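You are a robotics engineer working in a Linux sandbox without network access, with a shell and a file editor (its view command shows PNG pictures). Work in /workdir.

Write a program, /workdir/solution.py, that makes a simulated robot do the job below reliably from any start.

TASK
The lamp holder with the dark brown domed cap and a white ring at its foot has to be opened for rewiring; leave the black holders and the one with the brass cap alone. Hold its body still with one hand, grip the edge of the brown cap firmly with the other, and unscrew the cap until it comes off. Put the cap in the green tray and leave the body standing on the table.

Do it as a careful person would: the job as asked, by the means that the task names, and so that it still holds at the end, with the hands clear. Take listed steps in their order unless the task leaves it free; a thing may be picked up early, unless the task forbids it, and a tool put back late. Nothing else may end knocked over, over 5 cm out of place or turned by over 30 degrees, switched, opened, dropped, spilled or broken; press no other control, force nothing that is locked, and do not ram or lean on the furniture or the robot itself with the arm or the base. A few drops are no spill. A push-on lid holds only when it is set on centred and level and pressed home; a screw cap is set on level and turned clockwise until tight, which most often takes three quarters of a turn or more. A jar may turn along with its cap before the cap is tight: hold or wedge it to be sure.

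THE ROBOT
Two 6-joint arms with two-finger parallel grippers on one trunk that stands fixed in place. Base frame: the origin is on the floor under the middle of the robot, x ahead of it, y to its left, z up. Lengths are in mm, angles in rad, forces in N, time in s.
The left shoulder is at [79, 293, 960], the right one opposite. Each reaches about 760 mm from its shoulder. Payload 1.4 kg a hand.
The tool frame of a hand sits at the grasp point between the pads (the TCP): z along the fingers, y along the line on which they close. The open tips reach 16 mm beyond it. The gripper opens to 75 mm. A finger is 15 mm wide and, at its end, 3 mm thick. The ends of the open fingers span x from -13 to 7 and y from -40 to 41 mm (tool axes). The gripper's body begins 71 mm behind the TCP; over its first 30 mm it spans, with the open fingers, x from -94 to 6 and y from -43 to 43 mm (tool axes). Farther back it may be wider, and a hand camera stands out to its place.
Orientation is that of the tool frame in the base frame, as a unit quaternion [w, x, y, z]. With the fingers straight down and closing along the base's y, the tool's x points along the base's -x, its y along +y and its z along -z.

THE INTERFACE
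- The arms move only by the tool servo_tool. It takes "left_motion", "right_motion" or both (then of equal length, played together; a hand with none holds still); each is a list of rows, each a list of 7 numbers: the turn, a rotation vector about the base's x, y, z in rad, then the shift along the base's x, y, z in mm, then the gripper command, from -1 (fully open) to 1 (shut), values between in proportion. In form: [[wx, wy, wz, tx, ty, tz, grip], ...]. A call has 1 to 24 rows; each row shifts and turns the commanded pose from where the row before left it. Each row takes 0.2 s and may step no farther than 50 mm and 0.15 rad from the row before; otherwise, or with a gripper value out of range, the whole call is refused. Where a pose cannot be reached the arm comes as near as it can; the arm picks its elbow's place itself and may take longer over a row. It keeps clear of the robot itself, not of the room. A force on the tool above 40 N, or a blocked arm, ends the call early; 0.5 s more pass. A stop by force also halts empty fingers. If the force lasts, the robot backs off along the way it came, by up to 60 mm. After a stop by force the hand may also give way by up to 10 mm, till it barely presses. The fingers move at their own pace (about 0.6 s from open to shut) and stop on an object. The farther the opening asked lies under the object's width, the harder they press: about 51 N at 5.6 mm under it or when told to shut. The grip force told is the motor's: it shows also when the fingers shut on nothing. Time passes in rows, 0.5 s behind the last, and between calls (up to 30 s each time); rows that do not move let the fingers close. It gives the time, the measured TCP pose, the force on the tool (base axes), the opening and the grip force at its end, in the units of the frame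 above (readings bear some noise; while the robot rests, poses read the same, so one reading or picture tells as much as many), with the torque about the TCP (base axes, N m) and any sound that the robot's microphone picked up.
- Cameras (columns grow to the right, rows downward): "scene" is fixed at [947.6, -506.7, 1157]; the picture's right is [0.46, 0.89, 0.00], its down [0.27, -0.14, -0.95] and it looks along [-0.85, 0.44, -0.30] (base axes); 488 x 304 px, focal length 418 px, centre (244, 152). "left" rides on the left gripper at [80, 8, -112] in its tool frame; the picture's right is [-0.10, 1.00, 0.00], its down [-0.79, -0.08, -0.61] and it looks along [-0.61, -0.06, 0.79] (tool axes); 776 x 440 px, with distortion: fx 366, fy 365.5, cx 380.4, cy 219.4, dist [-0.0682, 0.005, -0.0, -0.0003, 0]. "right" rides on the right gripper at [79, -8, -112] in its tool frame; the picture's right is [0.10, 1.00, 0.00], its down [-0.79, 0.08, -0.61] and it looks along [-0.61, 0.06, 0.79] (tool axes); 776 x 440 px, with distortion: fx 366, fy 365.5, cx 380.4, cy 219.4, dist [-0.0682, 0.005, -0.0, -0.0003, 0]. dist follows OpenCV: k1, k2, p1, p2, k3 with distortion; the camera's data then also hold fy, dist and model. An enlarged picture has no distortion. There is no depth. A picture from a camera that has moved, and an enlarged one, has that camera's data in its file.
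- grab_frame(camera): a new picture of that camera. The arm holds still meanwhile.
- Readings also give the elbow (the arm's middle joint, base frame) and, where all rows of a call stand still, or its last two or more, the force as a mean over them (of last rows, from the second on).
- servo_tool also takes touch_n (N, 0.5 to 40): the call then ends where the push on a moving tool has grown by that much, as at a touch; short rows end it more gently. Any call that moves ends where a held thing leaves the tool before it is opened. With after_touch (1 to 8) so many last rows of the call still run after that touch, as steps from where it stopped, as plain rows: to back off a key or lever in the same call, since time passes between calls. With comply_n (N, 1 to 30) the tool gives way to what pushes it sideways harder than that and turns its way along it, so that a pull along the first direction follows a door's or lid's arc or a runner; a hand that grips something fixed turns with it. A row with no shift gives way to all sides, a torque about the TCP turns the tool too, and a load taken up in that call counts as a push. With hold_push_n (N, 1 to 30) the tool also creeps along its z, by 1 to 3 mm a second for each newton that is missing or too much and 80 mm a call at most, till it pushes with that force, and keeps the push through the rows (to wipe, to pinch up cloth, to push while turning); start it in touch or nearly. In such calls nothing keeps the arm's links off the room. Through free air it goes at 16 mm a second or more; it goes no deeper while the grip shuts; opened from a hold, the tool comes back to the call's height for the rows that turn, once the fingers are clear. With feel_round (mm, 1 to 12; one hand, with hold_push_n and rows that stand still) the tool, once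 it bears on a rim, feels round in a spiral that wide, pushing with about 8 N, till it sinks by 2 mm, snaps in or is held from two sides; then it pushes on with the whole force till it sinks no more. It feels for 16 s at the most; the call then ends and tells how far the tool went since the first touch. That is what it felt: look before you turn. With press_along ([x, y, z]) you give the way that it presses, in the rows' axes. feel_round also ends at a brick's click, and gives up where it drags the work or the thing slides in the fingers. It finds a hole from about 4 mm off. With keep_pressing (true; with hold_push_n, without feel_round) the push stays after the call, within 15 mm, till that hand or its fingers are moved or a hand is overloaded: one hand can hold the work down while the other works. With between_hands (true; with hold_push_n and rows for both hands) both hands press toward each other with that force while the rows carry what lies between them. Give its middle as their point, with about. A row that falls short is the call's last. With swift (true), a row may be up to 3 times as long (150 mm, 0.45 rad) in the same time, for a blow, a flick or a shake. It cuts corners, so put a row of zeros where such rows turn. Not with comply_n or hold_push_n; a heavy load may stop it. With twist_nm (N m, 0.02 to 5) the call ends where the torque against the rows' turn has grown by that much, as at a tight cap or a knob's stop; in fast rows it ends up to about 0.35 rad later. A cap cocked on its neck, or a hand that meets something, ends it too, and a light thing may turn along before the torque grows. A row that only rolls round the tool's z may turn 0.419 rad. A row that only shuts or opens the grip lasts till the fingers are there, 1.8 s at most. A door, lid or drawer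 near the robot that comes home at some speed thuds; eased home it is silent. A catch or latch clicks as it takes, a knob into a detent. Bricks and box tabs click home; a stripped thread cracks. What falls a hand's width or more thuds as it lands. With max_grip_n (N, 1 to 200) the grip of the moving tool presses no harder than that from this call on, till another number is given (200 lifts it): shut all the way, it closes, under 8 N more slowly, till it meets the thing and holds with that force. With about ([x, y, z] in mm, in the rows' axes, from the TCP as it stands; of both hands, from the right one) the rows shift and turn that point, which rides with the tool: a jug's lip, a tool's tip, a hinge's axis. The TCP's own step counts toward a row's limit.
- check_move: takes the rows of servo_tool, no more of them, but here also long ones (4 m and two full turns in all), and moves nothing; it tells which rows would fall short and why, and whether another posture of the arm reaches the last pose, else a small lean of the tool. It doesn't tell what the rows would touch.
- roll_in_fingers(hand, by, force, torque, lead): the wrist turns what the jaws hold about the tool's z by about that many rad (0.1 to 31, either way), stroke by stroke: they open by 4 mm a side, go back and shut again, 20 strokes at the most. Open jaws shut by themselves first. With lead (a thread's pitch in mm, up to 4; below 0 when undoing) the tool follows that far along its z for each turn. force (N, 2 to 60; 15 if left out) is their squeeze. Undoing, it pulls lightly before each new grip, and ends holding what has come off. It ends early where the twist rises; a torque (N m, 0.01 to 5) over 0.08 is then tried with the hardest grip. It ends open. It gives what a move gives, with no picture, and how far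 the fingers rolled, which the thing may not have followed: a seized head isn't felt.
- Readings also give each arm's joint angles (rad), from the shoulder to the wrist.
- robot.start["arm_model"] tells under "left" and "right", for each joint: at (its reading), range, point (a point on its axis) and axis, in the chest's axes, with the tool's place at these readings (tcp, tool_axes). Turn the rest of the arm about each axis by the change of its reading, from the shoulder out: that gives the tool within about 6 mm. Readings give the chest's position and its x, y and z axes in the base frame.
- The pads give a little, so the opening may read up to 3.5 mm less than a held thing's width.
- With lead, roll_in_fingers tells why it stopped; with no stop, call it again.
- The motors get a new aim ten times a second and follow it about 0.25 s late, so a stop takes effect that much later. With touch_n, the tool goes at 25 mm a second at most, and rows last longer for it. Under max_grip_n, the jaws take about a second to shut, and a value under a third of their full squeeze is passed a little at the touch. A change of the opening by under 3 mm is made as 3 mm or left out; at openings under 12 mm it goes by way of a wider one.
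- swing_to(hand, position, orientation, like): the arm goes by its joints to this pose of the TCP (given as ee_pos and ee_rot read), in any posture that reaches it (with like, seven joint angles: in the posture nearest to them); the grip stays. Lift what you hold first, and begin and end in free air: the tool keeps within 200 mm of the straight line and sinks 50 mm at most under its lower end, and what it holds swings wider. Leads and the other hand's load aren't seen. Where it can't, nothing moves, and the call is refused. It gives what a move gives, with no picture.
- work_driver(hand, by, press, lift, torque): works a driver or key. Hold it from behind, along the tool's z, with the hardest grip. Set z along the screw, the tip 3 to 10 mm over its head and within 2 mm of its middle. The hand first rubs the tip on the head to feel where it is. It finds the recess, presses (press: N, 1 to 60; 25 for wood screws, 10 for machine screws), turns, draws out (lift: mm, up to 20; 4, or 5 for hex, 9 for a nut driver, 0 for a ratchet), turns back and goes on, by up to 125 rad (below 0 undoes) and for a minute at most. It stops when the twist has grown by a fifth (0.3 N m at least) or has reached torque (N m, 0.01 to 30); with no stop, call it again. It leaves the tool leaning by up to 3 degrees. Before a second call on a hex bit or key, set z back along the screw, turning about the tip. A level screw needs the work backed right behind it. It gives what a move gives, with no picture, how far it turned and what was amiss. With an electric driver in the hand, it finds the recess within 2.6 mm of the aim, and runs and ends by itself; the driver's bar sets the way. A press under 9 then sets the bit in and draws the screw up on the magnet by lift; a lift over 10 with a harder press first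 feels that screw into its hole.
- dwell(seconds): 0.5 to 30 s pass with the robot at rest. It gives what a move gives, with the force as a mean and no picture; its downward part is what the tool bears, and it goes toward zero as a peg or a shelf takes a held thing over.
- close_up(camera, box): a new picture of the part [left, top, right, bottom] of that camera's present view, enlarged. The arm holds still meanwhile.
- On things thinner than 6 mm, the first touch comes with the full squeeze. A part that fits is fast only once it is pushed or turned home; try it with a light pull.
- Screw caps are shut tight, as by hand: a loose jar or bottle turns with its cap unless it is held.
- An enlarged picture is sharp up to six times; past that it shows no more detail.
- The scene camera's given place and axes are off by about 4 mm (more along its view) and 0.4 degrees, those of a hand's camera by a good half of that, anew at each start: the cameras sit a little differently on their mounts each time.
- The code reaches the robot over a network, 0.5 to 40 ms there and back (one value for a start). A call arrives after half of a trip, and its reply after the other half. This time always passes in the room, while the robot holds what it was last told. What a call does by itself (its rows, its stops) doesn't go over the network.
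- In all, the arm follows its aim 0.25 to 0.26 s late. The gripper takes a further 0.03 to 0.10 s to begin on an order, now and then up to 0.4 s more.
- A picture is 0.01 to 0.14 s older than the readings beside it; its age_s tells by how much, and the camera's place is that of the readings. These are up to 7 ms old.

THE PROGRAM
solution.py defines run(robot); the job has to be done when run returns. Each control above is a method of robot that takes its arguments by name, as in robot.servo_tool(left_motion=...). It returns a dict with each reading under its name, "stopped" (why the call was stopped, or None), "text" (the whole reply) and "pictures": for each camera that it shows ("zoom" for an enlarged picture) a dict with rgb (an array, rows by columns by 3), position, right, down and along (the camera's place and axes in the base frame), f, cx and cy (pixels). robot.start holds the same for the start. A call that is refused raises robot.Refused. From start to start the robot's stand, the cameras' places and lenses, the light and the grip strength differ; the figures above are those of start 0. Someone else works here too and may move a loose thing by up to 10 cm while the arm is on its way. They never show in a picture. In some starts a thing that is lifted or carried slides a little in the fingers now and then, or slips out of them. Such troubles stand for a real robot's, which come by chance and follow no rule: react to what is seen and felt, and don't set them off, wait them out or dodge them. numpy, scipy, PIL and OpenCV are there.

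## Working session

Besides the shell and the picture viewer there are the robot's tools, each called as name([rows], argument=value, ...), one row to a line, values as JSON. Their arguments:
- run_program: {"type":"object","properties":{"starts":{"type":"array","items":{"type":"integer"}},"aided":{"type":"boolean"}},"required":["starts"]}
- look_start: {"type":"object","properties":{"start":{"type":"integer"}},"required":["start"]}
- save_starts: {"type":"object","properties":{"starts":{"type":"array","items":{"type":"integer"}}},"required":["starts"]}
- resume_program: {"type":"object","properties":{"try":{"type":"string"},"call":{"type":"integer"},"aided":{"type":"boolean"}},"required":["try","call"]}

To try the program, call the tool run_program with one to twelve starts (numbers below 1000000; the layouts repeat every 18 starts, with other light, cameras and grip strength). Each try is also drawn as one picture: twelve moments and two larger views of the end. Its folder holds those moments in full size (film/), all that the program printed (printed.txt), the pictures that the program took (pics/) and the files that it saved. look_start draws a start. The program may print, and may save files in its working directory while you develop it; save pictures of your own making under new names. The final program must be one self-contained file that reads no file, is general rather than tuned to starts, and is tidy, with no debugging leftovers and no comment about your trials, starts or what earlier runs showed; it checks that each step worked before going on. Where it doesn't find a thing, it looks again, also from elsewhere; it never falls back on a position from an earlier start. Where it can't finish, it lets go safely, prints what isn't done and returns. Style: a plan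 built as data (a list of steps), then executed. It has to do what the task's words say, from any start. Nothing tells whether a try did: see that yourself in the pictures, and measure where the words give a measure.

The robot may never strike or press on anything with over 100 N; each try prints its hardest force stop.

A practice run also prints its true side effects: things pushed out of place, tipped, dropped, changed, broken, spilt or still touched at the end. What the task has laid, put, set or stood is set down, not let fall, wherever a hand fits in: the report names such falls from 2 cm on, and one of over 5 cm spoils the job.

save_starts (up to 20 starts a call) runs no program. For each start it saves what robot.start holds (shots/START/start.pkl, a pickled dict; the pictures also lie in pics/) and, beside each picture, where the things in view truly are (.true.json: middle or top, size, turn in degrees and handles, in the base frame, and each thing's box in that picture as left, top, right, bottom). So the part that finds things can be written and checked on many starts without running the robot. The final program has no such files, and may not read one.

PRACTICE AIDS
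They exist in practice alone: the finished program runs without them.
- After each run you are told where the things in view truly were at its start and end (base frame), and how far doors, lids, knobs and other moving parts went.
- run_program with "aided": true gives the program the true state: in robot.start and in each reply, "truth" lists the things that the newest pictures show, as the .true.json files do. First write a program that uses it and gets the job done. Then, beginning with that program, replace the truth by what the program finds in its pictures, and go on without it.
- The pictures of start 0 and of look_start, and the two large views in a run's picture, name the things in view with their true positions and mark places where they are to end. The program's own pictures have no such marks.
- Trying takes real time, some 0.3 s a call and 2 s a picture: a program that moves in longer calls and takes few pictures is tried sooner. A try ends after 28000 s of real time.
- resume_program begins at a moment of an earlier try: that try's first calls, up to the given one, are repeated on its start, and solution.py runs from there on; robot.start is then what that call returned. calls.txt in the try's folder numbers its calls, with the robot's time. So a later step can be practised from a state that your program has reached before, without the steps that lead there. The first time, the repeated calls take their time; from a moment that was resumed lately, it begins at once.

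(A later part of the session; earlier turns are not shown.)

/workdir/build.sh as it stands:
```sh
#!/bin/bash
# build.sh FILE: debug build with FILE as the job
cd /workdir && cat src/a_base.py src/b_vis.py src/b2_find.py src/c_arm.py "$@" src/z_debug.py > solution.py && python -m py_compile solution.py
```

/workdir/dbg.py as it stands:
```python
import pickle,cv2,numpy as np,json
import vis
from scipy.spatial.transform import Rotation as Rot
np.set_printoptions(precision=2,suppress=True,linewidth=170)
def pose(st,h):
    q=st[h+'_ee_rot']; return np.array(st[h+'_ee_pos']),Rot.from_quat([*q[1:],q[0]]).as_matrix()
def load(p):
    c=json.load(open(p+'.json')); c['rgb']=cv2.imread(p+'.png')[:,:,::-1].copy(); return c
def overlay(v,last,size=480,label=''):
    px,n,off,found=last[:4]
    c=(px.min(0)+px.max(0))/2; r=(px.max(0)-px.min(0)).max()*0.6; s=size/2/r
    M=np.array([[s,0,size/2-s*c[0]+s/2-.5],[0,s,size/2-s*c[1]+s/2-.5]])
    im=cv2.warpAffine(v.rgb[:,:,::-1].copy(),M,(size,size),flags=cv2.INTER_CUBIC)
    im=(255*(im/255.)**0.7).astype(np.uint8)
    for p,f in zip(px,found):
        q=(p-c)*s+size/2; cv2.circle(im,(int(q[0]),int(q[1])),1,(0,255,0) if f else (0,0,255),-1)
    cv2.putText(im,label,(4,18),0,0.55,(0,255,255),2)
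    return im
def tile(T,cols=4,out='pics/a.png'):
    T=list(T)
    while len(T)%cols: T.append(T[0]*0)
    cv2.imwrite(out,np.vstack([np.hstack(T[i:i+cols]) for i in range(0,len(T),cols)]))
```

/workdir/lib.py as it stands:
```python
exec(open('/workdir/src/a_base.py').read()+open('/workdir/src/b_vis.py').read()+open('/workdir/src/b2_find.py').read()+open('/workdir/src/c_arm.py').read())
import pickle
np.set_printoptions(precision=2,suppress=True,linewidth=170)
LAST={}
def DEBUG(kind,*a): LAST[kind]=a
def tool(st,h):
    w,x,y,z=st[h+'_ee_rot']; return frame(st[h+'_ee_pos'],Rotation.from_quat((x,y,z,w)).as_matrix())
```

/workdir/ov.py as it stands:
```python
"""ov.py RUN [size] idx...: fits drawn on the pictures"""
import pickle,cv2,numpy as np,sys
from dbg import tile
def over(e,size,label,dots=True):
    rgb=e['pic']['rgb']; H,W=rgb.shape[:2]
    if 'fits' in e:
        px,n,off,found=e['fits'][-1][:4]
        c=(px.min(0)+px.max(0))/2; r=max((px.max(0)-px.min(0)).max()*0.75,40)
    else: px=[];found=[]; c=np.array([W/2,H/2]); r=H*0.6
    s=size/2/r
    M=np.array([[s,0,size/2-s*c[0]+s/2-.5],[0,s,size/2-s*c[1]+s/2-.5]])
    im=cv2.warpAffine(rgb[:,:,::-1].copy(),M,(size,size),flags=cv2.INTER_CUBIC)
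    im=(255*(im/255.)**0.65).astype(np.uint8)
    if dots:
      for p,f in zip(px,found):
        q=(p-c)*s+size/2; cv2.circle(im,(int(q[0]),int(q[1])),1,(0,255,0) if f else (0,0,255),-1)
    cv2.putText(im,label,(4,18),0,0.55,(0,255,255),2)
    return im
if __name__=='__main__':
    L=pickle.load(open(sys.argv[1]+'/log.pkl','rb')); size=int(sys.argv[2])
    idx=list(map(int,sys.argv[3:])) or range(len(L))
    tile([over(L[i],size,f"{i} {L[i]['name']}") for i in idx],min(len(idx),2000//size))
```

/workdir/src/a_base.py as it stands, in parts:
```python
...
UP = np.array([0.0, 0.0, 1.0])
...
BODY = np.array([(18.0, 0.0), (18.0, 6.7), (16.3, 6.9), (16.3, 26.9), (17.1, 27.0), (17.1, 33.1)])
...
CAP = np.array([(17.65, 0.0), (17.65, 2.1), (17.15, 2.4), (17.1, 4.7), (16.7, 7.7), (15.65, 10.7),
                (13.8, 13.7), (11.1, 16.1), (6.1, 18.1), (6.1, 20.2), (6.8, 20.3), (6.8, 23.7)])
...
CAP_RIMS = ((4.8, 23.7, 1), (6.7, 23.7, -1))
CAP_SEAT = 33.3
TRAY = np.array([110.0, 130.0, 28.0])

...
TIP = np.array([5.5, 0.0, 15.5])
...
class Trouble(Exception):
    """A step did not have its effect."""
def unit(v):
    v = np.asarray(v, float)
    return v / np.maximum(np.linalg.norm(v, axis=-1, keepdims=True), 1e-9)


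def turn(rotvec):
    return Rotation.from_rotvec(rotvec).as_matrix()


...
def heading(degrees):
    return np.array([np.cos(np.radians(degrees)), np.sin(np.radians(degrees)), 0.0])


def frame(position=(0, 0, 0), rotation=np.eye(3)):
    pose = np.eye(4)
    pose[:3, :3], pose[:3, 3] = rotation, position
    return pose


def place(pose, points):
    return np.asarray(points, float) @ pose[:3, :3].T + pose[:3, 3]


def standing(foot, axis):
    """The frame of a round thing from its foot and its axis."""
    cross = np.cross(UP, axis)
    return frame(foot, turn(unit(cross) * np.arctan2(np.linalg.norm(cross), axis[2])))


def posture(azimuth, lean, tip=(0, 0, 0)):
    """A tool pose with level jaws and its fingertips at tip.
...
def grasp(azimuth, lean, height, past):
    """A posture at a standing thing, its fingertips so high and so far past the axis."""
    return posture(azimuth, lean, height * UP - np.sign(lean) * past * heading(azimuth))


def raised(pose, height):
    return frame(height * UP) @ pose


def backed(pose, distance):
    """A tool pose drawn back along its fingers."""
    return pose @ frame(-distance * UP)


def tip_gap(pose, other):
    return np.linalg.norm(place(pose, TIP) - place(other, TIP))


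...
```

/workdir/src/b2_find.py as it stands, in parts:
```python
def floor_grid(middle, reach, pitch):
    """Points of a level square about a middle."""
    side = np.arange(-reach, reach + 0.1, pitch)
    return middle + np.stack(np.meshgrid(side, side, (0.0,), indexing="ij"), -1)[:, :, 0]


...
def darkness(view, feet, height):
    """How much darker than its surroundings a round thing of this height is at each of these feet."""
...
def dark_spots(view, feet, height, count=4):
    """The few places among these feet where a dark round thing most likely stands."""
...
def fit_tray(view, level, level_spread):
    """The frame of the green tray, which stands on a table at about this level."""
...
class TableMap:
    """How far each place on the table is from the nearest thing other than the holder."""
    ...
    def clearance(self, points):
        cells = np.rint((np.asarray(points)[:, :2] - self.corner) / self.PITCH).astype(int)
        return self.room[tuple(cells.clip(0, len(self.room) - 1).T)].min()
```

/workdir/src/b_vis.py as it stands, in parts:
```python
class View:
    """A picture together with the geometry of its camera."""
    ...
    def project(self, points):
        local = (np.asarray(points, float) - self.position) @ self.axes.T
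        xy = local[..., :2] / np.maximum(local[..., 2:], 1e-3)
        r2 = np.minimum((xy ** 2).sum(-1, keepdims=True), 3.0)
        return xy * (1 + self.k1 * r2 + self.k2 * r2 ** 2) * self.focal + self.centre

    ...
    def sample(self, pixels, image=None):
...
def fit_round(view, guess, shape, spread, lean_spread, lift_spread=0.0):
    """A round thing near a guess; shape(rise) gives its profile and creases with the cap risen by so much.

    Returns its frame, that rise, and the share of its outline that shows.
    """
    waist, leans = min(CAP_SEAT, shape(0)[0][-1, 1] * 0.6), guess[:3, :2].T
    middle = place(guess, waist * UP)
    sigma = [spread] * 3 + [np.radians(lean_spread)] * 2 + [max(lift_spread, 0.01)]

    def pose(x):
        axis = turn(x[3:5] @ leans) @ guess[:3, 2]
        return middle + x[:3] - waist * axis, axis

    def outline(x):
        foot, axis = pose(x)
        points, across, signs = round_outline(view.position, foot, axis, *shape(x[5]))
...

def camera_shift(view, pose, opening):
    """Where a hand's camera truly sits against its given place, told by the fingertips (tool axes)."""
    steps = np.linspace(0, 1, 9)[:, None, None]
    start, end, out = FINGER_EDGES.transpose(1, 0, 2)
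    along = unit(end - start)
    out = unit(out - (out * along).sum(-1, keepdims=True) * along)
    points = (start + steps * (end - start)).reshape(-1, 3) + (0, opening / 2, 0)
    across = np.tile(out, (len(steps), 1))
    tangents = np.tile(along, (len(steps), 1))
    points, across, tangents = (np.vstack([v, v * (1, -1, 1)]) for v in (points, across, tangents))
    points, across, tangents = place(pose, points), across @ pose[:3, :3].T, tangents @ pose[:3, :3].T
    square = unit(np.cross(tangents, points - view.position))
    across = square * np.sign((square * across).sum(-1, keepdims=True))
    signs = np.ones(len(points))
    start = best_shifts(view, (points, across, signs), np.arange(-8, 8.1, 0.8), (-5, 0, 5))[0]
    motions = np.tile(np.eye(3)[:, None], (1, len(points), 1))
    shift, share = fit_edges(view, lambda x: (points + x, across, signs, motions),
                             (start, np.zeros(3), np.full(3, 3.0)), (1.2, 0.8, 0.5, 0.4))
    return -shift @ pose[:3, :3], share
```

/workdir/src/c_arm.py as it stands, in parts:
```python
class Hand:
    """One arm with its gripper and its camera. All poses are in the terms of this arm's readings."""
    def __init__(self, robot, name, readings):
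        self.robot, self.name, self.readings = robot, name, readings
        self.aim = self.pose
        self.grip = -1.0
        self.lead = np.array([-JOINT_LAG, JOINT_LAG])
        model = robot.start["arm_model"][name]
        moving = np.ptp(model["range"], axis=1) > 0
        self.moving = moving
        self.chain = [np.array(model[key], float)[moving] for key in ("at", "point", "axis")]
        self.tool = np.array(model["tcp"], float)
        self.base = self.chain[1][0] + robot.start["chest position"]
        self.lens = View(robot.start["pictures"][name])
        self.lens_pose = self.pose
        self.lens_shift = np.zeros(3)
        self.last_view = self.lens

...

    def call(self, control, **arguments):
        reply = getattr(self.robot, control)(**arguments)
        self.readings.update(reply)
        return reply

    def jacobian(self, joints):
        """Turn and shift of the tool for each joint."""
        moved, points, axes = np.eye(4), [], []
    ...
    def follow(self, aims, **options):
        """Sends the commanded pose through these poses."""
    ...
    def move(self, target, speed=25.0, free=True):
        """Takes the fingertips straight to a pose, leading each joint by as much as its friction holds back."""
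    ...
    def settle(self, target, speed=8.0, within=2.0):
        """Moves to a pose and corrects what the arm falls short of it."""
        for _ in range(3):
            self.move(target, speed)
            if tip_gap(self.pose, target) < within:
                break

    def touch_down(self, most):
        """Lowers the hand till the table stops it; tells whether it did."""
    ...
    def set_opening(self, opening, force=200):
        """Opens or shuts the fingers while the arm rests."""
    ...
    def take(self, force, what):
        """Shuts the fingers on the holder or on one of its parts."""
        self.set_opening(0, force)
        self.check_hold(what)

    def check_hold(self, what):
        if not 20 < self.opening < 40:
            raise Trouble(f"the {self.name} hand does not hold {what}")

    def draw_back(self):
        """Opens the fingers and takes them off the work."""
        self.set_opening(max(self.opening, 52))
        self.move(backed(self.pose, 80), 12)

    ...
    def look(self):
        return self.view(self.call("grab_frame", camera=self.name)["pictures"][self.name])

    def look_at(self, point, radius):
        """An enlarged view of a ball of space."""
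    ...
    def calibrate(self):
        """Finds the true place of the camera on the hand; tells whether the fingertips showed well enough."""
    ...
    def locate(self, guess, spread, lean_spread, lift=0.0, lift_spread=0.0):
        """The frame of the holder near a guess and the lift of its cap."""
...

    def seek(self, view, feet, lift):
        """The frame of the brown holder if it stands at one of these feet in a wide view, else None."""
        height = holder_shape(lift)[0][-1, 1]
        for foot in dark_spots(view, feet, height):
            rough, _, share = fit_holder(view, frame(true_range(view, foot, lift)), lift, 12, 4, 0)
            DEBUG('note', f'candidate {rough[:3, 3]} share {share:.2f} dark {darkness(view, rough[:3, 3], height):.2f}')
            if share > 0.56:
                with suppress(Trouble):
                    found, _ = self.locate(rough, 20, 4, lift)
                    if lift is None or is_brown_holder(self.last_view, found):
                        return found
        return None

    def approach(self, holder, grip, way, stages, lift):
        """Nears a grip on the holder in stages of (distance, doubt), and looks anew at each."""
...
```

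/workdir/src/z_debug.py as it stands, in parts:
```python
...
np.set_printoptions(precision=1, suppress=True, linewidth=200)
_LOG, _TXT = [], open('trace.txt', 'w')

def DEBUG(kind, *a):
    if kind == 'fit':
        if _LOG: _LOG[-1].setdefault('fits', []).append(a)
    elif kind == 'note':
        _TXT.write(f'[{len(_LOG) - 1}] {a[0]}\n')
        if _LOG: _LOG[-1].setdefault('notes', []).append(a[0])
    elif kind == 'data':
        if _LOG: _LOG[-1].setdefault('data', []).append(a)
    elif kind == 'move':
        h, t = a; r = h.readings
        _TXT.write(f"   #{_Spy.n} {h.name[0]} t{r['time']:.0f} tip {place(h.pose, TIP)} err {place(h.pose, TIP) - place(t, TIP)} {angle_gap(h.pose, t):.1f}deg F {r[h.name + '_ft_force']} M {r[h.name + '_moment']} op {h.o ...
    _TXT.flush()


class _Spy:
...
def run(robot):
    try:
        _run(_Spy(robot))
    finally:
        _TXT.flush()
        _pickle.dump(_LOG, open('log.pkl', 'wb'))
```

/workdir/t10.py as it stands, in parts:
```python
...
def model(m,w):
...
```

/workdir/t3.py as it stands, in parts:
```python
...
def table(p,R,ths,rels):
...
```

View /workdir/pics/a.png

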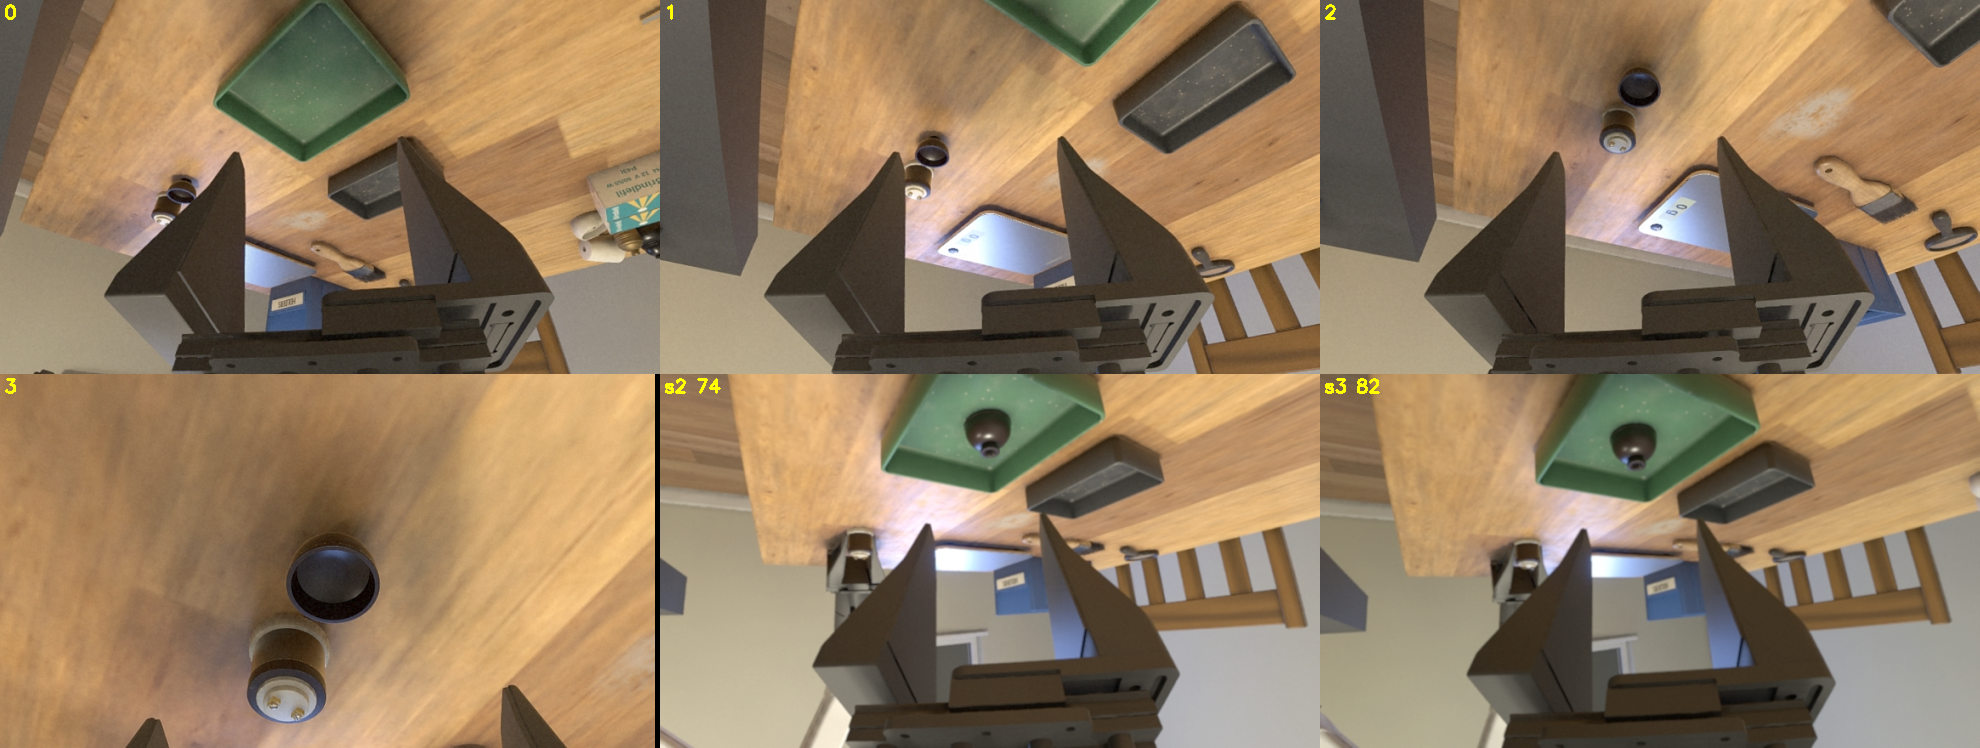

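```bash
cd /workdir && python - <<'E'
s=open('src/b_vis.py').read()
s=s.replace('''    waist, leans = min(CAP_SEAT, shape(0)[0][-1, 1] * 0.6), guess[:3, :2].T
    middle = place(guess, waist * UP)
''','''    middle, leans = place(guess, CAP_SEAT * UP), guess[:3, :2].T
''').replace("return middle + x[:3] - waist * axis, axis","return middle + x[:3] - CAP_SEAT * axis, axis")
s=s.replace('''def camera_shift(''','''def fit_cap(view, foot, spread):
    """The loose cap near a foot, in whichever way it rests: the point below its middle, and the share that shows."""
    fits = []
    for tilt, azimuth, height in CAP_RESTS:
        axis = turn(np.radians(tilt) * heading(azimuth)) @ UP
        guess = standing(foot + height * UP - (CAP_SEAT + CAP_MIDDLE) * axis, axis)
        found, _, share = fit_round(view, guess, lambda _: (CAP + (0, CAP_SEAT), (), ()), spread, 6)
        fits.append((place(found, (CAP_SEAT + CAP_MIDDLE) * UP) - height * UP, share))
        DEBUG('capfit', tilt, azimuth, *fits[-1])
    return max(fits, key=lambda fit: fit[1])


def camera_shift(''')
open('src/b_vis.py','w').write(s)
s=open('src/a_base.py').read()
s=s.replace('''CAP_SEAT = 33.3
''','''CAP_SEAT, CAP_MIDDLE = 33.3, 4.0
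# The ways in which a loose cap can rest: its tilt, the azimuth of that tilt's axis, and the height of its middle.
CAP_RESTS = [(0, 0, 4.0), (178, 0, 19.7)] + [(125, azimuth, 16.8) for azimuth in range(0, 360, 30)]
''')
open('src/a_base.py','w').write(s)
E
cat > t22.py <<'E'
from lib import *
import lib,time
from ov import over
from dbg import tile
L=pickle.load(open('runs/015_start4/log.pkl','rb'))
P=[(L[0],(320,90)),(L[1],(320,-50)),(L[2],(320,-150))]
for s in (2,3,6):
    M=pickle.load(open(f'runs/013_start{s}/log.pkl','rb'))
    P.append(([e for e in M if e['name']=='left'][-1],(400,100)))
T=[]
for e,c in P:
    v=View(e['pic']); feet=floor_grid(np.array([*c,765.]),200,4.0)
    for sp in dark_spots(v,feet,24,6):
        t=time.time(); sc=lib.LAST['spot'][1]
        f,sh=fit_cap(v,sp,12)
        print(c,sp,'dark %.2f'%darkness(v,sp,24),'->',f,'%.2f'%sh,'%.1fs'%(time.time()-t))
v=View(L[3]['pic'])
def DEBUG(k,*a):
    LAST[k]=a
    if k=='capfit':
        print(a); T.append(over(dict(pic=L[3]['pic'],fits=[LAST['fit']]),280,str(a[:2])))
lib.DEBUG=DEBUG; lib.LAST=LAST
fit_cap(v,np.array([335,-165,768.]),15)
tile(T,7)
E
python t22.py
```

```text
(320, 90) [348. -86. 765.] dark 1.10 -> [346.51 -87.79 766.96] 0.28 2.3s
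(320, 90) [384.   2. 765.] dark 0.85 -> [370.75  -3.95 757.56] 0.57 2.3s
(320, 90) [512. -42. 765.] dark 0.61 -> [501.41 -44.31 758.05] 0.57 2.4s
(320, 90) [456. -10. 765.] dark 0.57 -> [454.67 -11.65 767.7 ] 0.46 2.3s
(320, 90) [348.   2. 765.] dark 0.40 -> [342.     2.85 763.3 ] 0.56 2.3s
(320, 90) [292.   2. 765.] dark 0.38 -> [291.34   6.94 761.62] 0.56 2.3s
(320, -50) [ 328. -194.  765.] dark 1.22 -> [ 326.98 -181.06  752.25] 0.71 2.1s
(320, -50) [388.   6. 765.] dark 0.85 -> [389.56  18.18 758.53] 0.50 2.4s
(320, -50) [ 476. -114.  765.] dark 0.72 -> [ 479.4  -116.21  767.07] 0.32 2.4s
(320, -50) [460. -14. 765.] dark 0.70 -> [457.25 -18.78 760.81] 0.41 2.4s
(320, -50) [472.  74. 765.] dark 0.55 -> [464.59  77.35 755.89] 0.51 2.6s
(320, -50) [ 300. -250.  765.] dark 0.49 -> [ 300.39 -247.4   762.2 ] 0.27 2.5s
(320, -150) [ 328. -234.  765.] dark 0.92 -> [ 325.68 -220.15  771.94] 0.75 2.4s
(320, -150) [ 332. -190.  765.] dark 0.92 -> [ 328.06 -172.84  764.49] 0.65 2.5s
(320, -150) [ 444. -266.  765.] dark 0.57 -> [ 432.79 -271.32  765.1 ] 0.52 2.7s
(320, -150) [ 284. -334.  765.] dark 0.54 -> [ 282.32 -331.58  759.84] 0.36 2.7s
(320, -150) [ 480. -238.  765.] dark 0.50 -> [ 475.97 -233.58  754.11] 0.35 2.5s
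(320, -150) [ 432. -350.  765.] dark 0.48 -> [ 438.24 -340.63  753.38] 0.65 2.3s
(400, 100) [428.  96. 765.] dark 1.00 -> [439.88  82.25 760.73] 0.86 2.2s
(400, 100) [484.  24. 765.] dark 0.82 -> [472.19  21.14 757.57] 0.34 2.3s
(400, 100) [544.  44. 765.] dark 0.50 -> [541.9   39.36 763.15] 0.42 2.3s
(400, 100) [400.  28. 765.] dark 0.40 -> [395.85  23.67 765.64] 0.35 2.3s
(400, 100) [372. 132. 765.] dark 0.95 -> [381.55 118.8  761.93] 0.88 2.2s
(400, 100) [428.  52. 765.] dark 0.77 -> [423.46  53.58 756.64] 0.36 2.5s
(400, 100) [576.  48. 765.] dark 0.66 -> [571.38  49.95 751.19] 0.35 2.5s
(400, 100) [488.  80. 765.] dark 0.44 -> [485.63  76.19 761.63] 0.47 2.4s
(400, 100) [348.  60. 765.] dark 0.36 -> [348.27  58.98 763.43] 0.33 2.5s
(400, 100) [408. 108. 765.] dark 1.03 -> [407.07 107.3  766.54] 0.72 2.6s
(400, 100) [492.  -4. 765.] dark 0.78 -> [496.5    7.74 752.92] 0.43 2.7s
(400, 100) [440. 172. 765.] dark 0.37 -> [438.21 169.95 759.77] 0.48 2.6s
(400, 100) [364.  24. 765.] dark 0.36 -> [366.8   26.74 761.24] 0.40 2.5s
(400, 100) [568. -12. 765.] dark 0.35 -> [568.77  -5.93 763.72] 0.56 2.4s
(0, 0, array([ 326.18, -169.2 ,  769.43]), np.float64(0.5))
(178, 0, array([ 323.99, -163.52,  761.29]), np.float64(0.7005988023952096))
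(125, 0, array([ 325.24, -172.79,  755.32]), np.float64(0.6040268456375839))
(125, 30, array([ 326.12, -169.31,  756.95]), np.float64(0.7916666666666666))
(125, 60, array([ 324.27, -165.  ,  761.89]), np.float64(0.5364238410596026))
(125, 90, array([ 321.48, -160.8 ,  768.62]), np.float64(0.43352601156069365))
(125, 120, array([ 326.25, -167.18,  757.64]), np.float64(0.423728813559322))
(125, 150, array([ 318.8 , -158.35,  784.34]), np.float64(0.32051282051282054))
(125, 180, array([ 326.18, -169.73,  761.14]), np.float64(0.48854961832061067))
(125, 210, array([ 326.48, -178.35,  761.68]), np.float64(0.41605839416058393))
(125, 240, array([ 327.78, -166.8 ,  761.31]), np.float64(0.3247863247863248))
(125, 270, array([ 324.08, -167.34,  758.56]), np.float64(0.3875))
(125, 300, array([ 324.93, -169.87,  755.52]), np.float64(0.455026455026455))
(125, 330, array([ 326.83, -174.01,  750.43]), np.float64(0.5449101796407185))
```

View /workdir/pics/a.png

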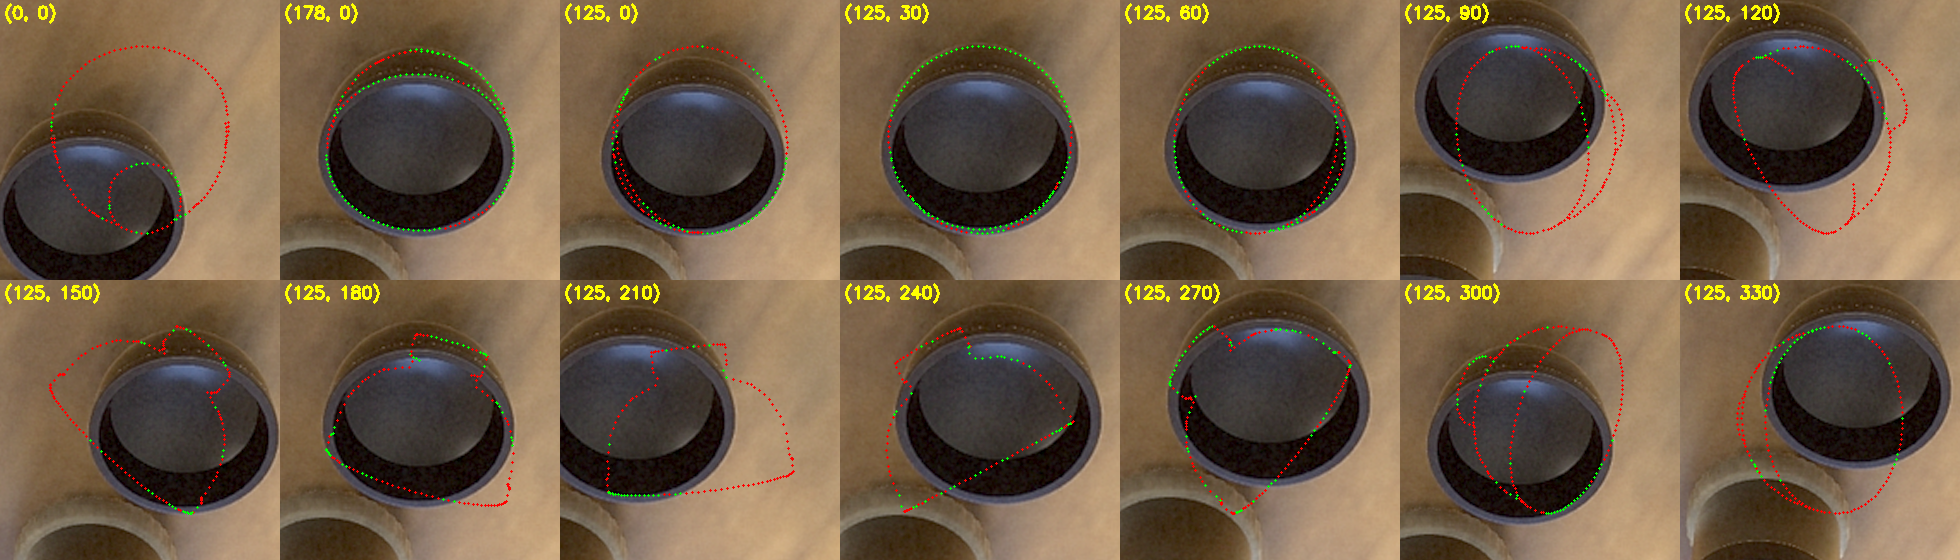

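```bash
cd /workdir && cp src/d_job.py src/old_job.py && python - <<'E'
s=open('src/b_vis.py').read()
a=s.index('def fit_cap'); b=s.index('def camera_shift')
s=s[:a]+'''def fit_cap(view, foot, spread):
    """The loose cap near a point of the table, however it rests: the point below it, and the share that shows."""
    best = foot, 0.0
    disc = floor_grid(np.zeros(3), 8, 2.0).reshape(-1, 3) @ view.axes
    ring = np.array([25 * heading(azimuth) for azimuth in range(0, 360, 15)]) @ view.axes
    for tilt, azimuth, height in CAP_RESTS:
        axis = turn(np.radians(tilt) * heading(azimuth)) @ UP
        guess = standing(foot + height * UP - (CAP_SEAT + CAP_MIDDLE) * axis, axis)
        found, _, share = fit_round(view, guess, lambda _: (CAP + (0, CAP_SEAT), (), ()), spread, 6)
        middle = place(found, (CAP_SEAT + CAP_MIDDLE) * UP)
        within, around = (np.median(view.sample(view.project(middle + v), view.grey)) for v in (disc, ring))
        if within < around - 0.25 and share > best[1]:
            sight = middle - view.position
            best = view.position + sight * (foot[2] + height - view.position[2]) / sight[2] - height * UP, share
            DEBUG('capfit', tilt, azimuth, share, middle, around - within)
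    return best


'''+s[b:]
open('src/b_vis.py','w').write(s)

s=open('src/c_arm.py').read()
s=s.replace('''    def seek(self, view, feet, lift):''','''    def locate_cap(self, guess, spread):
        """The point of the table on which the loose cap lies, near a guess."""
        foot, share = fit_cap(self.look_at(guess + 12 * UP, 28 + spread), guess, spread)
        DEBUG('note', f'{self.name} sees cap {foot} moved {foot - guess} share {share:.2f}')
        if share < 0.62:
            raise Trouble("the cap is not where it was seen")
        return foot

    def seek(self, view, feet, lift):''')
s=s.replace('''    def call(self, control''','''    def azimuth_to(self, point):
        """The azimuth at which the arm reaches straight out to a point."""
        return np.degrees(np.arctan2(point[1] - self.base[1], point[0] - self.base[0]))

    def call(self, control''')
s=s.replace('''        moving = np.ptp(model["range"], axis=1) > 0
        self.moving = moving
        self.chain = [np.array(model[key], float)[moving]''','''        self.moving = np.ptp(model["range"], axis=1) > 0
        self.chain = [np.array(model[key], float)[self.moving]''')
open('src/c_arm.py','w').write(s)

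s=open('src/z_debug.py').read()
s=s.replace("    elif kind == 'data':","""    elif kind == 'capfit':
        if _LOG: _LOG[-1]['capfit'] = (a, _LOG[-1]['fits'][-1])
    elif kind == 'state':
        j = a[0]
        _STATES[_Spy.n] = _pickle.dumps(({k: (v.__dict__ if k == 'table' and v else v) for k, v in j.__dict__.items() if k not in ('left', 'right')},
                            [{k: getattr(h, k) for k in ('aim', 'grip', 'lead', 'lens_shift')} for h in (j.left, j.right)]))
    elif kind == 'data':""")
s=s.replace("_LOG, _TXT = [], open('trace.txt', 'w')","_LOG, _TXT, _STATES = [], open('trace.txt', 'w'), {}")
s=s.replace("        _pickle.dump(_LOG, open('log.pkl', 'wb'))","""        for e in _LOG:
            if 'fits' in e: e['fits'] = e['fits'][-1:]
        _pickle.dump(_LOG, open('log.pkl', 'wb'))
        _pickle.dump((_STATES, robot.start), open('states.pkl', 'wb'))""")
open('src/z_debug.py','w').write(s)
E
cat > src/d_job.py <<'E'


# Where the fingertips go to rest, and to look over the table.
PARKS = {"left": (260, 260, 975), "right": (260, -260, 975)}
LOOKOUTS = {"left": [(230, 170), (360, 170), (330, 40), (330, 340)],
            "right": [(230, -170), (360, -170), (360, -20), (300, -90), (360, -340), (450, -170)]}
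# A table is about so high, give or take so much.
TABLE_LEVEL = (750, 80)
# Places and azimuths of the holding hand at which both arms have room in their joints and keep off the trunk.
BENCH = [(x, y, azimuth) for x in range(340, 401, 10) for y in range(-220, -129, 10) for azimuth in (-85, -70)]

# Grips as lean, height of the fingertips and their reach past the thing's axis.
CARRY_GRIP = (-35, 14, 5)
BODY_GRIP = (38, 11, 4)
CAP_GRIP = (-61, 36, 1)
LOOSE_CAP_GRIP = (-30, 1, -2)
# The cap hand's azimuth against the holding hand's at the ends of a stroke.
STROKE = (-18, 12)
TRAY_LEAN = -38
GENTLE, FIRM, FULL = 25, 35, 200

# What is known of the cap.
ON, HELD, LOOSE, IN_TRAY = "on the holder", "in the hand", "let go", "seen in the tray"


def footprint(spot, azimuth):
    """Points of the table above which the two hands are low while they work at a spot."""
    holding = [along * heading(azimuth) + side * min(55, 35 + along / 3) * heading(azimuth + 90)
               for along in (-20, 15, 50, 85, 115) for side in (-1, 0, 1)]
    turning = [-radius * heading(azimuth + swing) for radius in (60, 110, 155, 195) for swing in (-22, -3, 16)]
    return spot + np.array(holding + turning)


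class Job:
    """What is known of the work so far, and the steps that do it.

    The right hand knows the holder, its home and the table; the left one knows the tray, and the holder as "across".
    """

    def __init__(self, robot):
        readings = dict(robot.start)
        self.left, self.right = Hand(robot, "left", readings), Hand(robot, "right", readings)
        self.cap, self.lift = ON, 0.0
        self.holder = self.home = self.tray = self.table = self.azimuth = self.across = None

    def park(self, hand):
        hand.move(posture(0, -10, PARKS[hand.name]))

    def lookouts(self, hand):
        """Takes a hand from one lookout to the next."""
        for x, y in LOOKOUTS[hand.name]:
            with suppress(Trouble):
                hand.move(posture(0, -10, (x, y, PARKS[hand.name][2])))
            yield hand.look()

    def clear(self, hand):
        """Sets down whatever a hand holds and takes it away from the work."""
        if hand.tip[2] < PARKS[hand.name][2] - 100:
            with suppress(Trouble):
                if hand.holding:
                    hand.touch_down(60)
            with suppress(Trouble):
                hand.draw_back()
            hand.move(raised(hand.pose, 40), 12)
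        self.park(hand)

    def clear_hands(self):
        self.clear(self.left)
        self.clear(self.right)

    def let_go(self):
        """Leaves the work safely after a setback; where things are has to be found anew."""
        for hand in (self.left, self.right):
            with suppress(Trouble):
                self.clear(hand)
        self.holder = None
        self.cap = LOOSE if self.cap == HELD else self.cap

    def check_cameras(self):
        for hand in (self.left, self.right):
            self.park(hand)
            hand.set_opening(45)
        for hand in (self.left, self.right):
            for shift in (0, -40, 60, 120):
                hand.move(posture(0, -10, PARKS[hand.name] + shift * heading(45 * np.sign(hand.base[1]))))
                if hand.calibrate():
                    break
            else:
                raise Trouble(f"the {hand.name} fingertips do not show clearly")
            hand.set_opening(75)

    def tray_pose(self, height):
        """The cap hand over the middle of the tray."""
        azimuth = np.clip(self.left.azimuth_to(self.tray[:3, 3]), -80, -50)
        return posture(azimuth, TRAY_LEAN, self.tray[:3, 3] + height * UP)

    def off_tray(self, points):
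        """How far points are outside the tray's walls; below zero within them."""
        return (np.abs(place(np.linalg.inv(self.tray), points)) - TRAY / 2)[..., :2].max(-1)

    def find_tray(self):
        hand = self.left
        hand.set_opening(75)
        for view in self.lookouts(hand):
            with suppress(Trouble):
                self.tray = fit_tray(view, *TABLE_LEVEL)
                hand.move(backed(self.tray_pose(50), 70))
                self.tray = fit_tray(hand.look(), self.tray[2, 3], 25)
                self.park(hand)
                return
        raise Trouble("the green tray is nowhere to be seen")

    def find_holder(self):
        """Looks for the holder; once work on its cap has begun, also for its bare body."""
        hand = self.right
        hand.set_opening(75)
        feet = np.array([floor_grid((520, -100, self.tray[2, 3] + rise), 440, 5.0) for rise in (-40, -15, 10)])
        for lift in [self.lift] + [None] * (self.cap == ON and self.across is not None):
            views, holder = [], None
            for view in self.lookouts(hand):
                views.append(view)
                holder = hand.seek(view, feet, lift) if holder is None else holder
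                if holder is not None and len(views) > 1:
                    self.holder, self.table = holder, TableMap(views, holder[:3, 3])
                    if lift is None and self.cap == ON:
                        self.cap, self.lift = LOOSE, None
                        self.park(hand)
                    return
        raise Trouble("the brown holder is nowhere to be seen")

    def carry_grip(self, foot):
        return grasp(self.right.azimuth_to(foot), *CARRY_GRIP)

    def carry(self, goal):
        """Takes the holder up with the right hand and stands it with its foot at a goal."""
        hand, grip = self.right, self.carry_grip(self.holder[:3, 3])
        hand.set_opening(55)
        start = hand.approach(self.holder, grip, -grip[:3, 2], ((95, 30), (55, 10), (14, 5)), self.lift)
        hand.settle(start @ grip, 6)
        hand.take(GENTLE, "the holder")
        self.home = start[:3, 3] if self.home is None else self.home
        height = 14 if self.table.clearance(np.linspace(start[:3, 3], goal, 30)) > 30 else 40
        goal = frame((*goal[:2], start[2, 3]), start[:3, :3])
        in_hand = np.linalg.inv(hand.pose) @ start
        hand.move(raised(hand.pose, height), 6)
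        hand.check_hold("the holder")
        hand.move(raised(goal @ self.carry_grip(goal[:3, 3]), height), 12)
        hand.check_hold("the holder")
        held, _ = hand.locate(hand.pose @ in_hand, 8, 8, self.lift)
        in_hand = np.linalg.inv(hand.pose) @ held
        hand.move(raised(goal, 7) @ np.linalg.inv(in_hand), 5, free=False)
        if not hand.touch_down(25):
            raise Trouble("the holder meets no table")
        hand.set_opening(55)
        self.holder, _ = hand.locate(hand.pose @ in_hand, 10, 4, self.lift)
        hand.draw_back()

    def bring_holder(self):
        foot = self.holder[:3, 3]

        def merit(place_on_bench):
            spot = np.array([*place_on_bench[:2], foot[2]])
            room = self.table.clearance(footprint(spot, place_on_bench[2]))
            return min(room, 36) - 0.04 * np.linalg.norm(spot - foot), room

        x, y, self.azimuth = best = max(BENCH, key=merit)
        DEBUG('note', f'bench {best} merit {merit(best)}')
        if merit(best)[1] < 10:
            raise Trouble("there is no free place for both hands")
        if np.hypot(x - foot[0], y - foot[1]) > 20:
            self.carry(np.array([x, y, foot[2]]))

    def cap_grip(self, swing):
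        return grasp(self.azimuth + swing, *CAP_GRIP)

    def hold_body(self):
        left, right = self.left, self.right
        grip, facing = grasp(self.azimuth, *BODY_GRIP), self.cap_grip(np.mean(STROKE))
        right.set_opening(55)
        holder = right.approach(self.holder, grip, UP, ((105, 30),), self.lift)
        left.move(posture(self.azimuth, -44, holder[:3, 3] - 115 * heading(self.azimuth) + 100 * UP))
        left.set_opening(55)
        feet = np.array([floor_grid(holder[:3, 3] + rise * UP, 70, 4.0) for rise in (-25, 0, 25, 50)])
        across = left.seek(left.look(), feet, self.lift)
        if across is None:
            raise Trouble("the left camera does not find the holder")
        self.across = left.approach(across, facing, -facing[:3, 2], ((90, 20), (55, 10)), self.lift)
        holder = right.approach(holder, grip, UP, ((60, 10), (25, 5), (8, 3)), self.lift)
        right.settle(raised(holder @ grip, 8))
        right.touch_down(25)
        holder, _ = right.locate(holder, 3, 3, self.lift)
        tip = place(np.linalg.inv(holder), right.tip)
        DEBUG('note', f'tip in holder {tip}')
        if not 4 < tip[2] < 16:
            raise Trouble("the holding fingers do not get down to the foot")
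        right.take(FULL, "the body")
        self.holder, _ = right.locate(holder, 6, 3, self.lift)
        right.follow([raised(right.pose, -4)])

    def comes_off(self):
        """Pulls lightly at the cap and tells whether it parts from the body."""
        left, right = self.left, self.right
        start, gap = left.pose, left.tip[2] - right.tip[2]
        for pull, least in ((12, 5), (18, 9)):
            left.move(raised(start, pull), 4, free=False)
            DEBUG('note', f'pull {pull}: left {left.tip[2] - place(start, TIP)[2]:.1f} gain {left.tip[2] - right.tip[2] - gap:.1f} openings {left.opening} {right.opening}')
            if left.tip[2] - right.tip[2] - gap < least:
                left.move(start, 4, free=False)
                return False
        left.check_hold("the cap")
        right.check_hold("the body")
        return True

    def unscrew_cap(self):
        left, right = self.left, self.right
        first, last, facing = (self.cap_grip(swing) for swing in (*STROKE, np.mean(STROKE)))
        self.across = left.approach(self.across, facing, -facing[:3, 2], ((28, 8),), self.lift)
        at_last = left.approach(self.across, last, -last[:3, 2], ((12, 6), (2, 3)), self.lift)
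        left.set_opening(48)
        at_first = left.approach(self.across, first, UP, ((4, 8),), self.lift)
        for stroke in range(60):
            left.move(at_first @ raised(first, self.lift), 10)
            at_first, self.lift = left.locate(at_first, 3, 2, self.lift, 0.7)
            if tip_gap(left.pose, at_first @ raised(first, self.lift)) > 2:
                left.settle(at_first @ raised(first, self.lift), 5)
            DEBUG('note', f'stroke {stroke} tip in holder {place(np.linalg.inv(at_first), left.tip)}')
            left.take(FULL if self.lift < 0.8 else FIRM, "the cap")
            left.move(at_last @ raised(last, self.lift), 8, free=False)
            right.check_hold("the body")
            if (stroke > 8 or self.lift > 1.5) and self.comes_off():
                break
            left.set_opening(48)
            at_last, self.lift = left.locate(at_last, 3, 2, self.lift, 0.7)
        else:
            raise Trouble("the cap does not come off")
        self.cap, self.lift = HELD, None
        DEBUG('state', self)
        left.move(frame(-22 * heading(self.azimuth) - UP) @ left.pose, 6)
        left.move(posture(self.azimuth, TRAY_LEAN, place(self.across, 53 * UP - 80 * heading(self.azimuth))), 8)

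    def find_cap(self):
        """The place of the loose cap, sought from the tray back to the body."""
        hand = self.left
        hand.set_opening(75)
        body = np.append(self.across[:2, 3], self.tray[2, 3])
        for share, swing in ((0, 0), (0.5, 0), (1, 0), (0.7, -25), (0.7, 25), (0.2, -25), (0.2, 25)):
            aim = (1 - share) * self.tray[:3, 3] + share * body
            with suppress(Trouble):
                hand.move(backed(posture(hand.azimuth_to(aim) + swing, LOOSE_CAP_GRIP[0], aim), 140))
            view = hand.look()
            with suppress(Trouble):
                self.tray = fit_tray(view, self.tray[2, 3], 6) if share == 0 else self.tray
            for spot in dark_spots(view, floor_grid(aim, 130, 4.0), CAP[-1, 1], 3):
                with suppress(Trouble):
                    return hand.locate_cap(spot, 18)
        raise Trouble("the cap is nowhere to be seen")

    def fetch_cap(self):
        hand, cap = self.left, self.find_cap()
        if self.off_tray(cap) < 0:
            self.cap = IN_TRAY
            return

        def room(azimuth):
            fingers = np.array([cap + along * heading(azimuth) + side * heading(azimuth + 90)
                                for along in (-18, 0, 18) for side in (-36, -26, 26, 36)])
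            off_body = np.linalg.norm((fingers - self.across[:3, 3])[:, :2], axis=1) - BODY[0, 0]
            return min(off_body.min(), self.off_tray(fingers).min(), 15)

        azimuth = max(hand.azimuth_to(cap) + np.array([0, -15, 15, -30, 30, -45, 45]), key=room)
        DEBUG('note', f'fetch azimuth {azimuth:.0f} room {room(azimuth):.0f}')
        grip = grasp(azimuth, *LOOSE_CAP_GRIP)
        hand.set_opening(58)
        for distance, spread in ((100, 18), (50, 12)):
            hand.settle(backed(frame(cap) @ grip, distance), 15, 4)
            cap = hand.locate_cap(cap, spread)
        hand.settle(backed(frame(cap) @ grip, 16))
        if not hand.touch_down(30) or hand.tip[2] > cap[2] + 15:
            raise Trouble("the fingers do not get down beside the cap")
        cap = hand.locate_cap(np.append(cap[:2], hand.tip[2]), 12)
        hand.move(raised(frame(cap) @ grip, 3), 4, free=False)
        hand.touch_down(8)
        hand.take(FIRM, "the cap")
        self.cap = HELD
        hand.move(raised(hand.pose, 46), 6)

    def reach_tray(self):
        """Takes the cap over the middle of the tray, wherever that stands by now."""
        hand, misses = self.left, 0
        for _ in range(6):
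            way = self.tray_pose(50)
            hand.move(frame(65 * misses * unit(way[:3, 2] * (-1, -1, 0))) @ way, 15)
            hand.check_hold("the cap")
            try:
                self.tray, misses = fit_tray(hand.look(), self.tray[2, 3], 6), 0
            except Trouble:
                misses += 1
            if misses > 2:
                break
            if not misses and tip_gap(hand.pose, self.tray_pose(50)) < 14:
                return True
        return False

    def lay_cap(self):
        hand, start = self.left, self.left.pose
        hand.check_hold("the cap")
        if not self.reach_tray():
            hand.move(start, 15)
            raise Trouble("the green tray is not where it was seen")
        hand.move(self.tray_pose(19), 6, free=False)
        if not hand.touch_down(25):
            raise Trouble("the cap does not meet the tray's floor")
        DEBUG('note', f'cap down, tip in tray {hand.tip - self.tray[:3, 3]}')
        self.cap = LOOSE
        hand.draw_back()

    def release_body(self):
        if self.right.holding:
            self.right.set_opening(55)
            self.right.move(raised(self.right.pose, 100), 12)

    def check_cap(self):
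        if self.off_tray(self.find_cap()) > 0:
            raise Trouble("the cap lies outside the tray")
        self.cap = IN_TRAY

    def return_body(self):
        self.park(self.left)
        if self.holder is None:
            self.find_holder()
        if self.home is not None and np.linalg.norm(self.holder[:2, 3] - self.home[:2]) > 25:
            self.carry(self.home)


Step = namedtuple("Step", "name action when")

# Each step is taken while the cap is in one of the states named for it. After a setback the plan begins anew.
PLAN = [
    Step("check the hand cameras", Job.check_cameras, {ON}),
    Step("find the green tray", Job.find_tray, {ON, LOOSE}),
    Step("find the brown holder", Job.find_holder, {ON}),
    Step("stand the holder where both hands fit", Job.bring_holder, {ON}),
    Step("hold the body", Job.hold_body, {ON}),
    Step("unscrew the cap", Job.unscrew_cap, {ON}),
    Step("pick up the loose cap", Job.fetch_cap, {LOOSE}),
    Step("lay the cap in the green tray", Job.lay_cap, {HELD}),
    Step("let go of the body", Job.release_body, {LOOSE}),
    Step("see the cap lie in the tray", Job.check_cap, {LOOSE}),
    Step("stand the body back in its place", Job.return_body, {IN_TRAY}),
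    Step("take the hands away", Job.clear_hands, {IN_TRAY}),
]
ATTEMPTS = 8


def execute(job, plan):
    """Goes through a plan once; returns the steps that are left after a setback."""
    for index, step in enumerate(plan):
        if job.cap in step.when:
            DEBUG('note', f'==== {step.name}')
            DEBUG('state', job)
            try:
                step.action(job)
            except Trouble as trouble:
                print(f"Could not {step.name}: {trouble}")
                DEBUG('note', f'TROUBLE {trouble}')
                DEBUG('state', job)
                job.let_go()
                return plan[index:]
    return []


def run(robot):
    job = Job(robot)
    for _ in range(ATTEMPTS):
        undone = execute(job, PLAN)
        if not undone:
            print("The cap lies in the green tray and the body stands on the table.")
            return
    print("Not done:", "; ".join(step.name for step in undone))
E
python - <<'E'
s=open('/workdir/src/c_arm.py').read()
s=s.replace('''        reply = getattr(self.robot, control)(**arguments)
''','''        try:
            reply = getattr(self.robot, control)(**arguments)
        except self.robot.Refused as refusal:
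            self.aim = self.pose
            raise Trouble(f"the robot refused: {refusal}") from refusal
''')
open('/workdir/src/c_arm.py','w').write(s)
E
cat > src/x_explore.py <<'E'

def run(robot):
    import pickle
    S = pickle.load(open('/workdir/shots/4/start.pkl', 'rb'))
    now = dict(robot.start)
    robot.start.update(S)
    job = Job(robot)
    job.left.readings.update(now)
    for h, sh in ((job.left, (-1.3, 2.3, 0.5)), (job.right, (-2.3, -0.5, 0))):
        h.aim = h.pose; h.lens_shift = np.array(sh)
    job.cap, job.lift, job.across, job.home = LOOSE, None, frame((327, -207.7, 773)), np.array([421, -88, 761.0])
    for _ in range(2):
        if not execute(job, PLAN): break
E
./build.sh src/d_job.py src/x_explore.py
```

```text
(no output)
```

resume_program(try="013_start4", call=404)

```text
start 4: the program ran to its end; ended at 595 s after 120 calls; force stops 0; side effects: brown holder/cap tipped; picture: runs/016_start4/film.png
truly, at the start (base frame, mm): brown lamp holder middle [420.0, -90.0, 780.0], turned 180.0 degrees; sorting tray middle [320.0, 90.0, 774.0], turned 180.0 degrees; sorting tray middle [478.0, 60.0, 774.0], turned 179.0 degrees; kitchen scale tare button middle [452.0, -345.0, 779.0], slid to -0.0 (shut 0.0, open 2.0); brown lamp holder cap middle [420.0, -90.0, 805.0], turned 180.0 degrees; screwdriver middle [445.0, 399.0, 768.0], turned 0.0 degrees; lot two bulb carton flap middle [685.0, 254.0, 783.0], turned to 0.0 degrees (shut 0.0, open 170.0); bulb carton middle [686.0, 295.0, 785.0], turned 178.0 degrees; kitchen scale middle [538.0, -290.0, 769.0], turned -90.0 degrees; lot one bulb carton flap middle [735.0, 255.0, 783.0], turned to 0.0 degrees (shut 0.0, open 170.0); sooty fuse middle [479.0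, 555.0, 767.0], turned 180.0 degrees; bulb carton middle [736.0, 296.0, 785.0], turned 179.0 degrees
truly, at the end (base frame, mm): brown lamp holder middle [324.0, -190.0, 780.0], turned 171.0 degrees; sorting tray middle [325.0, 91.0, 774.0], turned 180.0 degrees; brown lamp holder cap middle [343.0, 81.0, 776.0], turned 79.0 degrees; kitchen scale tare button middle [452.0, -345.0, 779.0], slid to -0.0 (shut 0.0, open 2.0); kitchen scale middle [538.0, -290.0, 769.0], turned -90.0 degrees; sorting tray middle [478.0, 60.0, 774.0], turned 179.0 degrees
truly, parts that move: kitchen scale tare button slides from 0 (shut) to 2 (open) mm: -0 at the start, -0 to -0 on the way, -0 at the end; lot two bulb carton flap turns from 0 (shut) to 170 (open) degrees: 0 at the start, 0 to 0 on the way, 0 at the end; lot one bulb carton flap turns from 0 (shut) to 170 (open) degrees: 0 at the start, 0 to 0 on the way, 0 at the end
Could not stand the body back in its place: the brown holder is nowhere to be seen
Could not stand the body back in its place: the brown holder is nowhere to be seen
```

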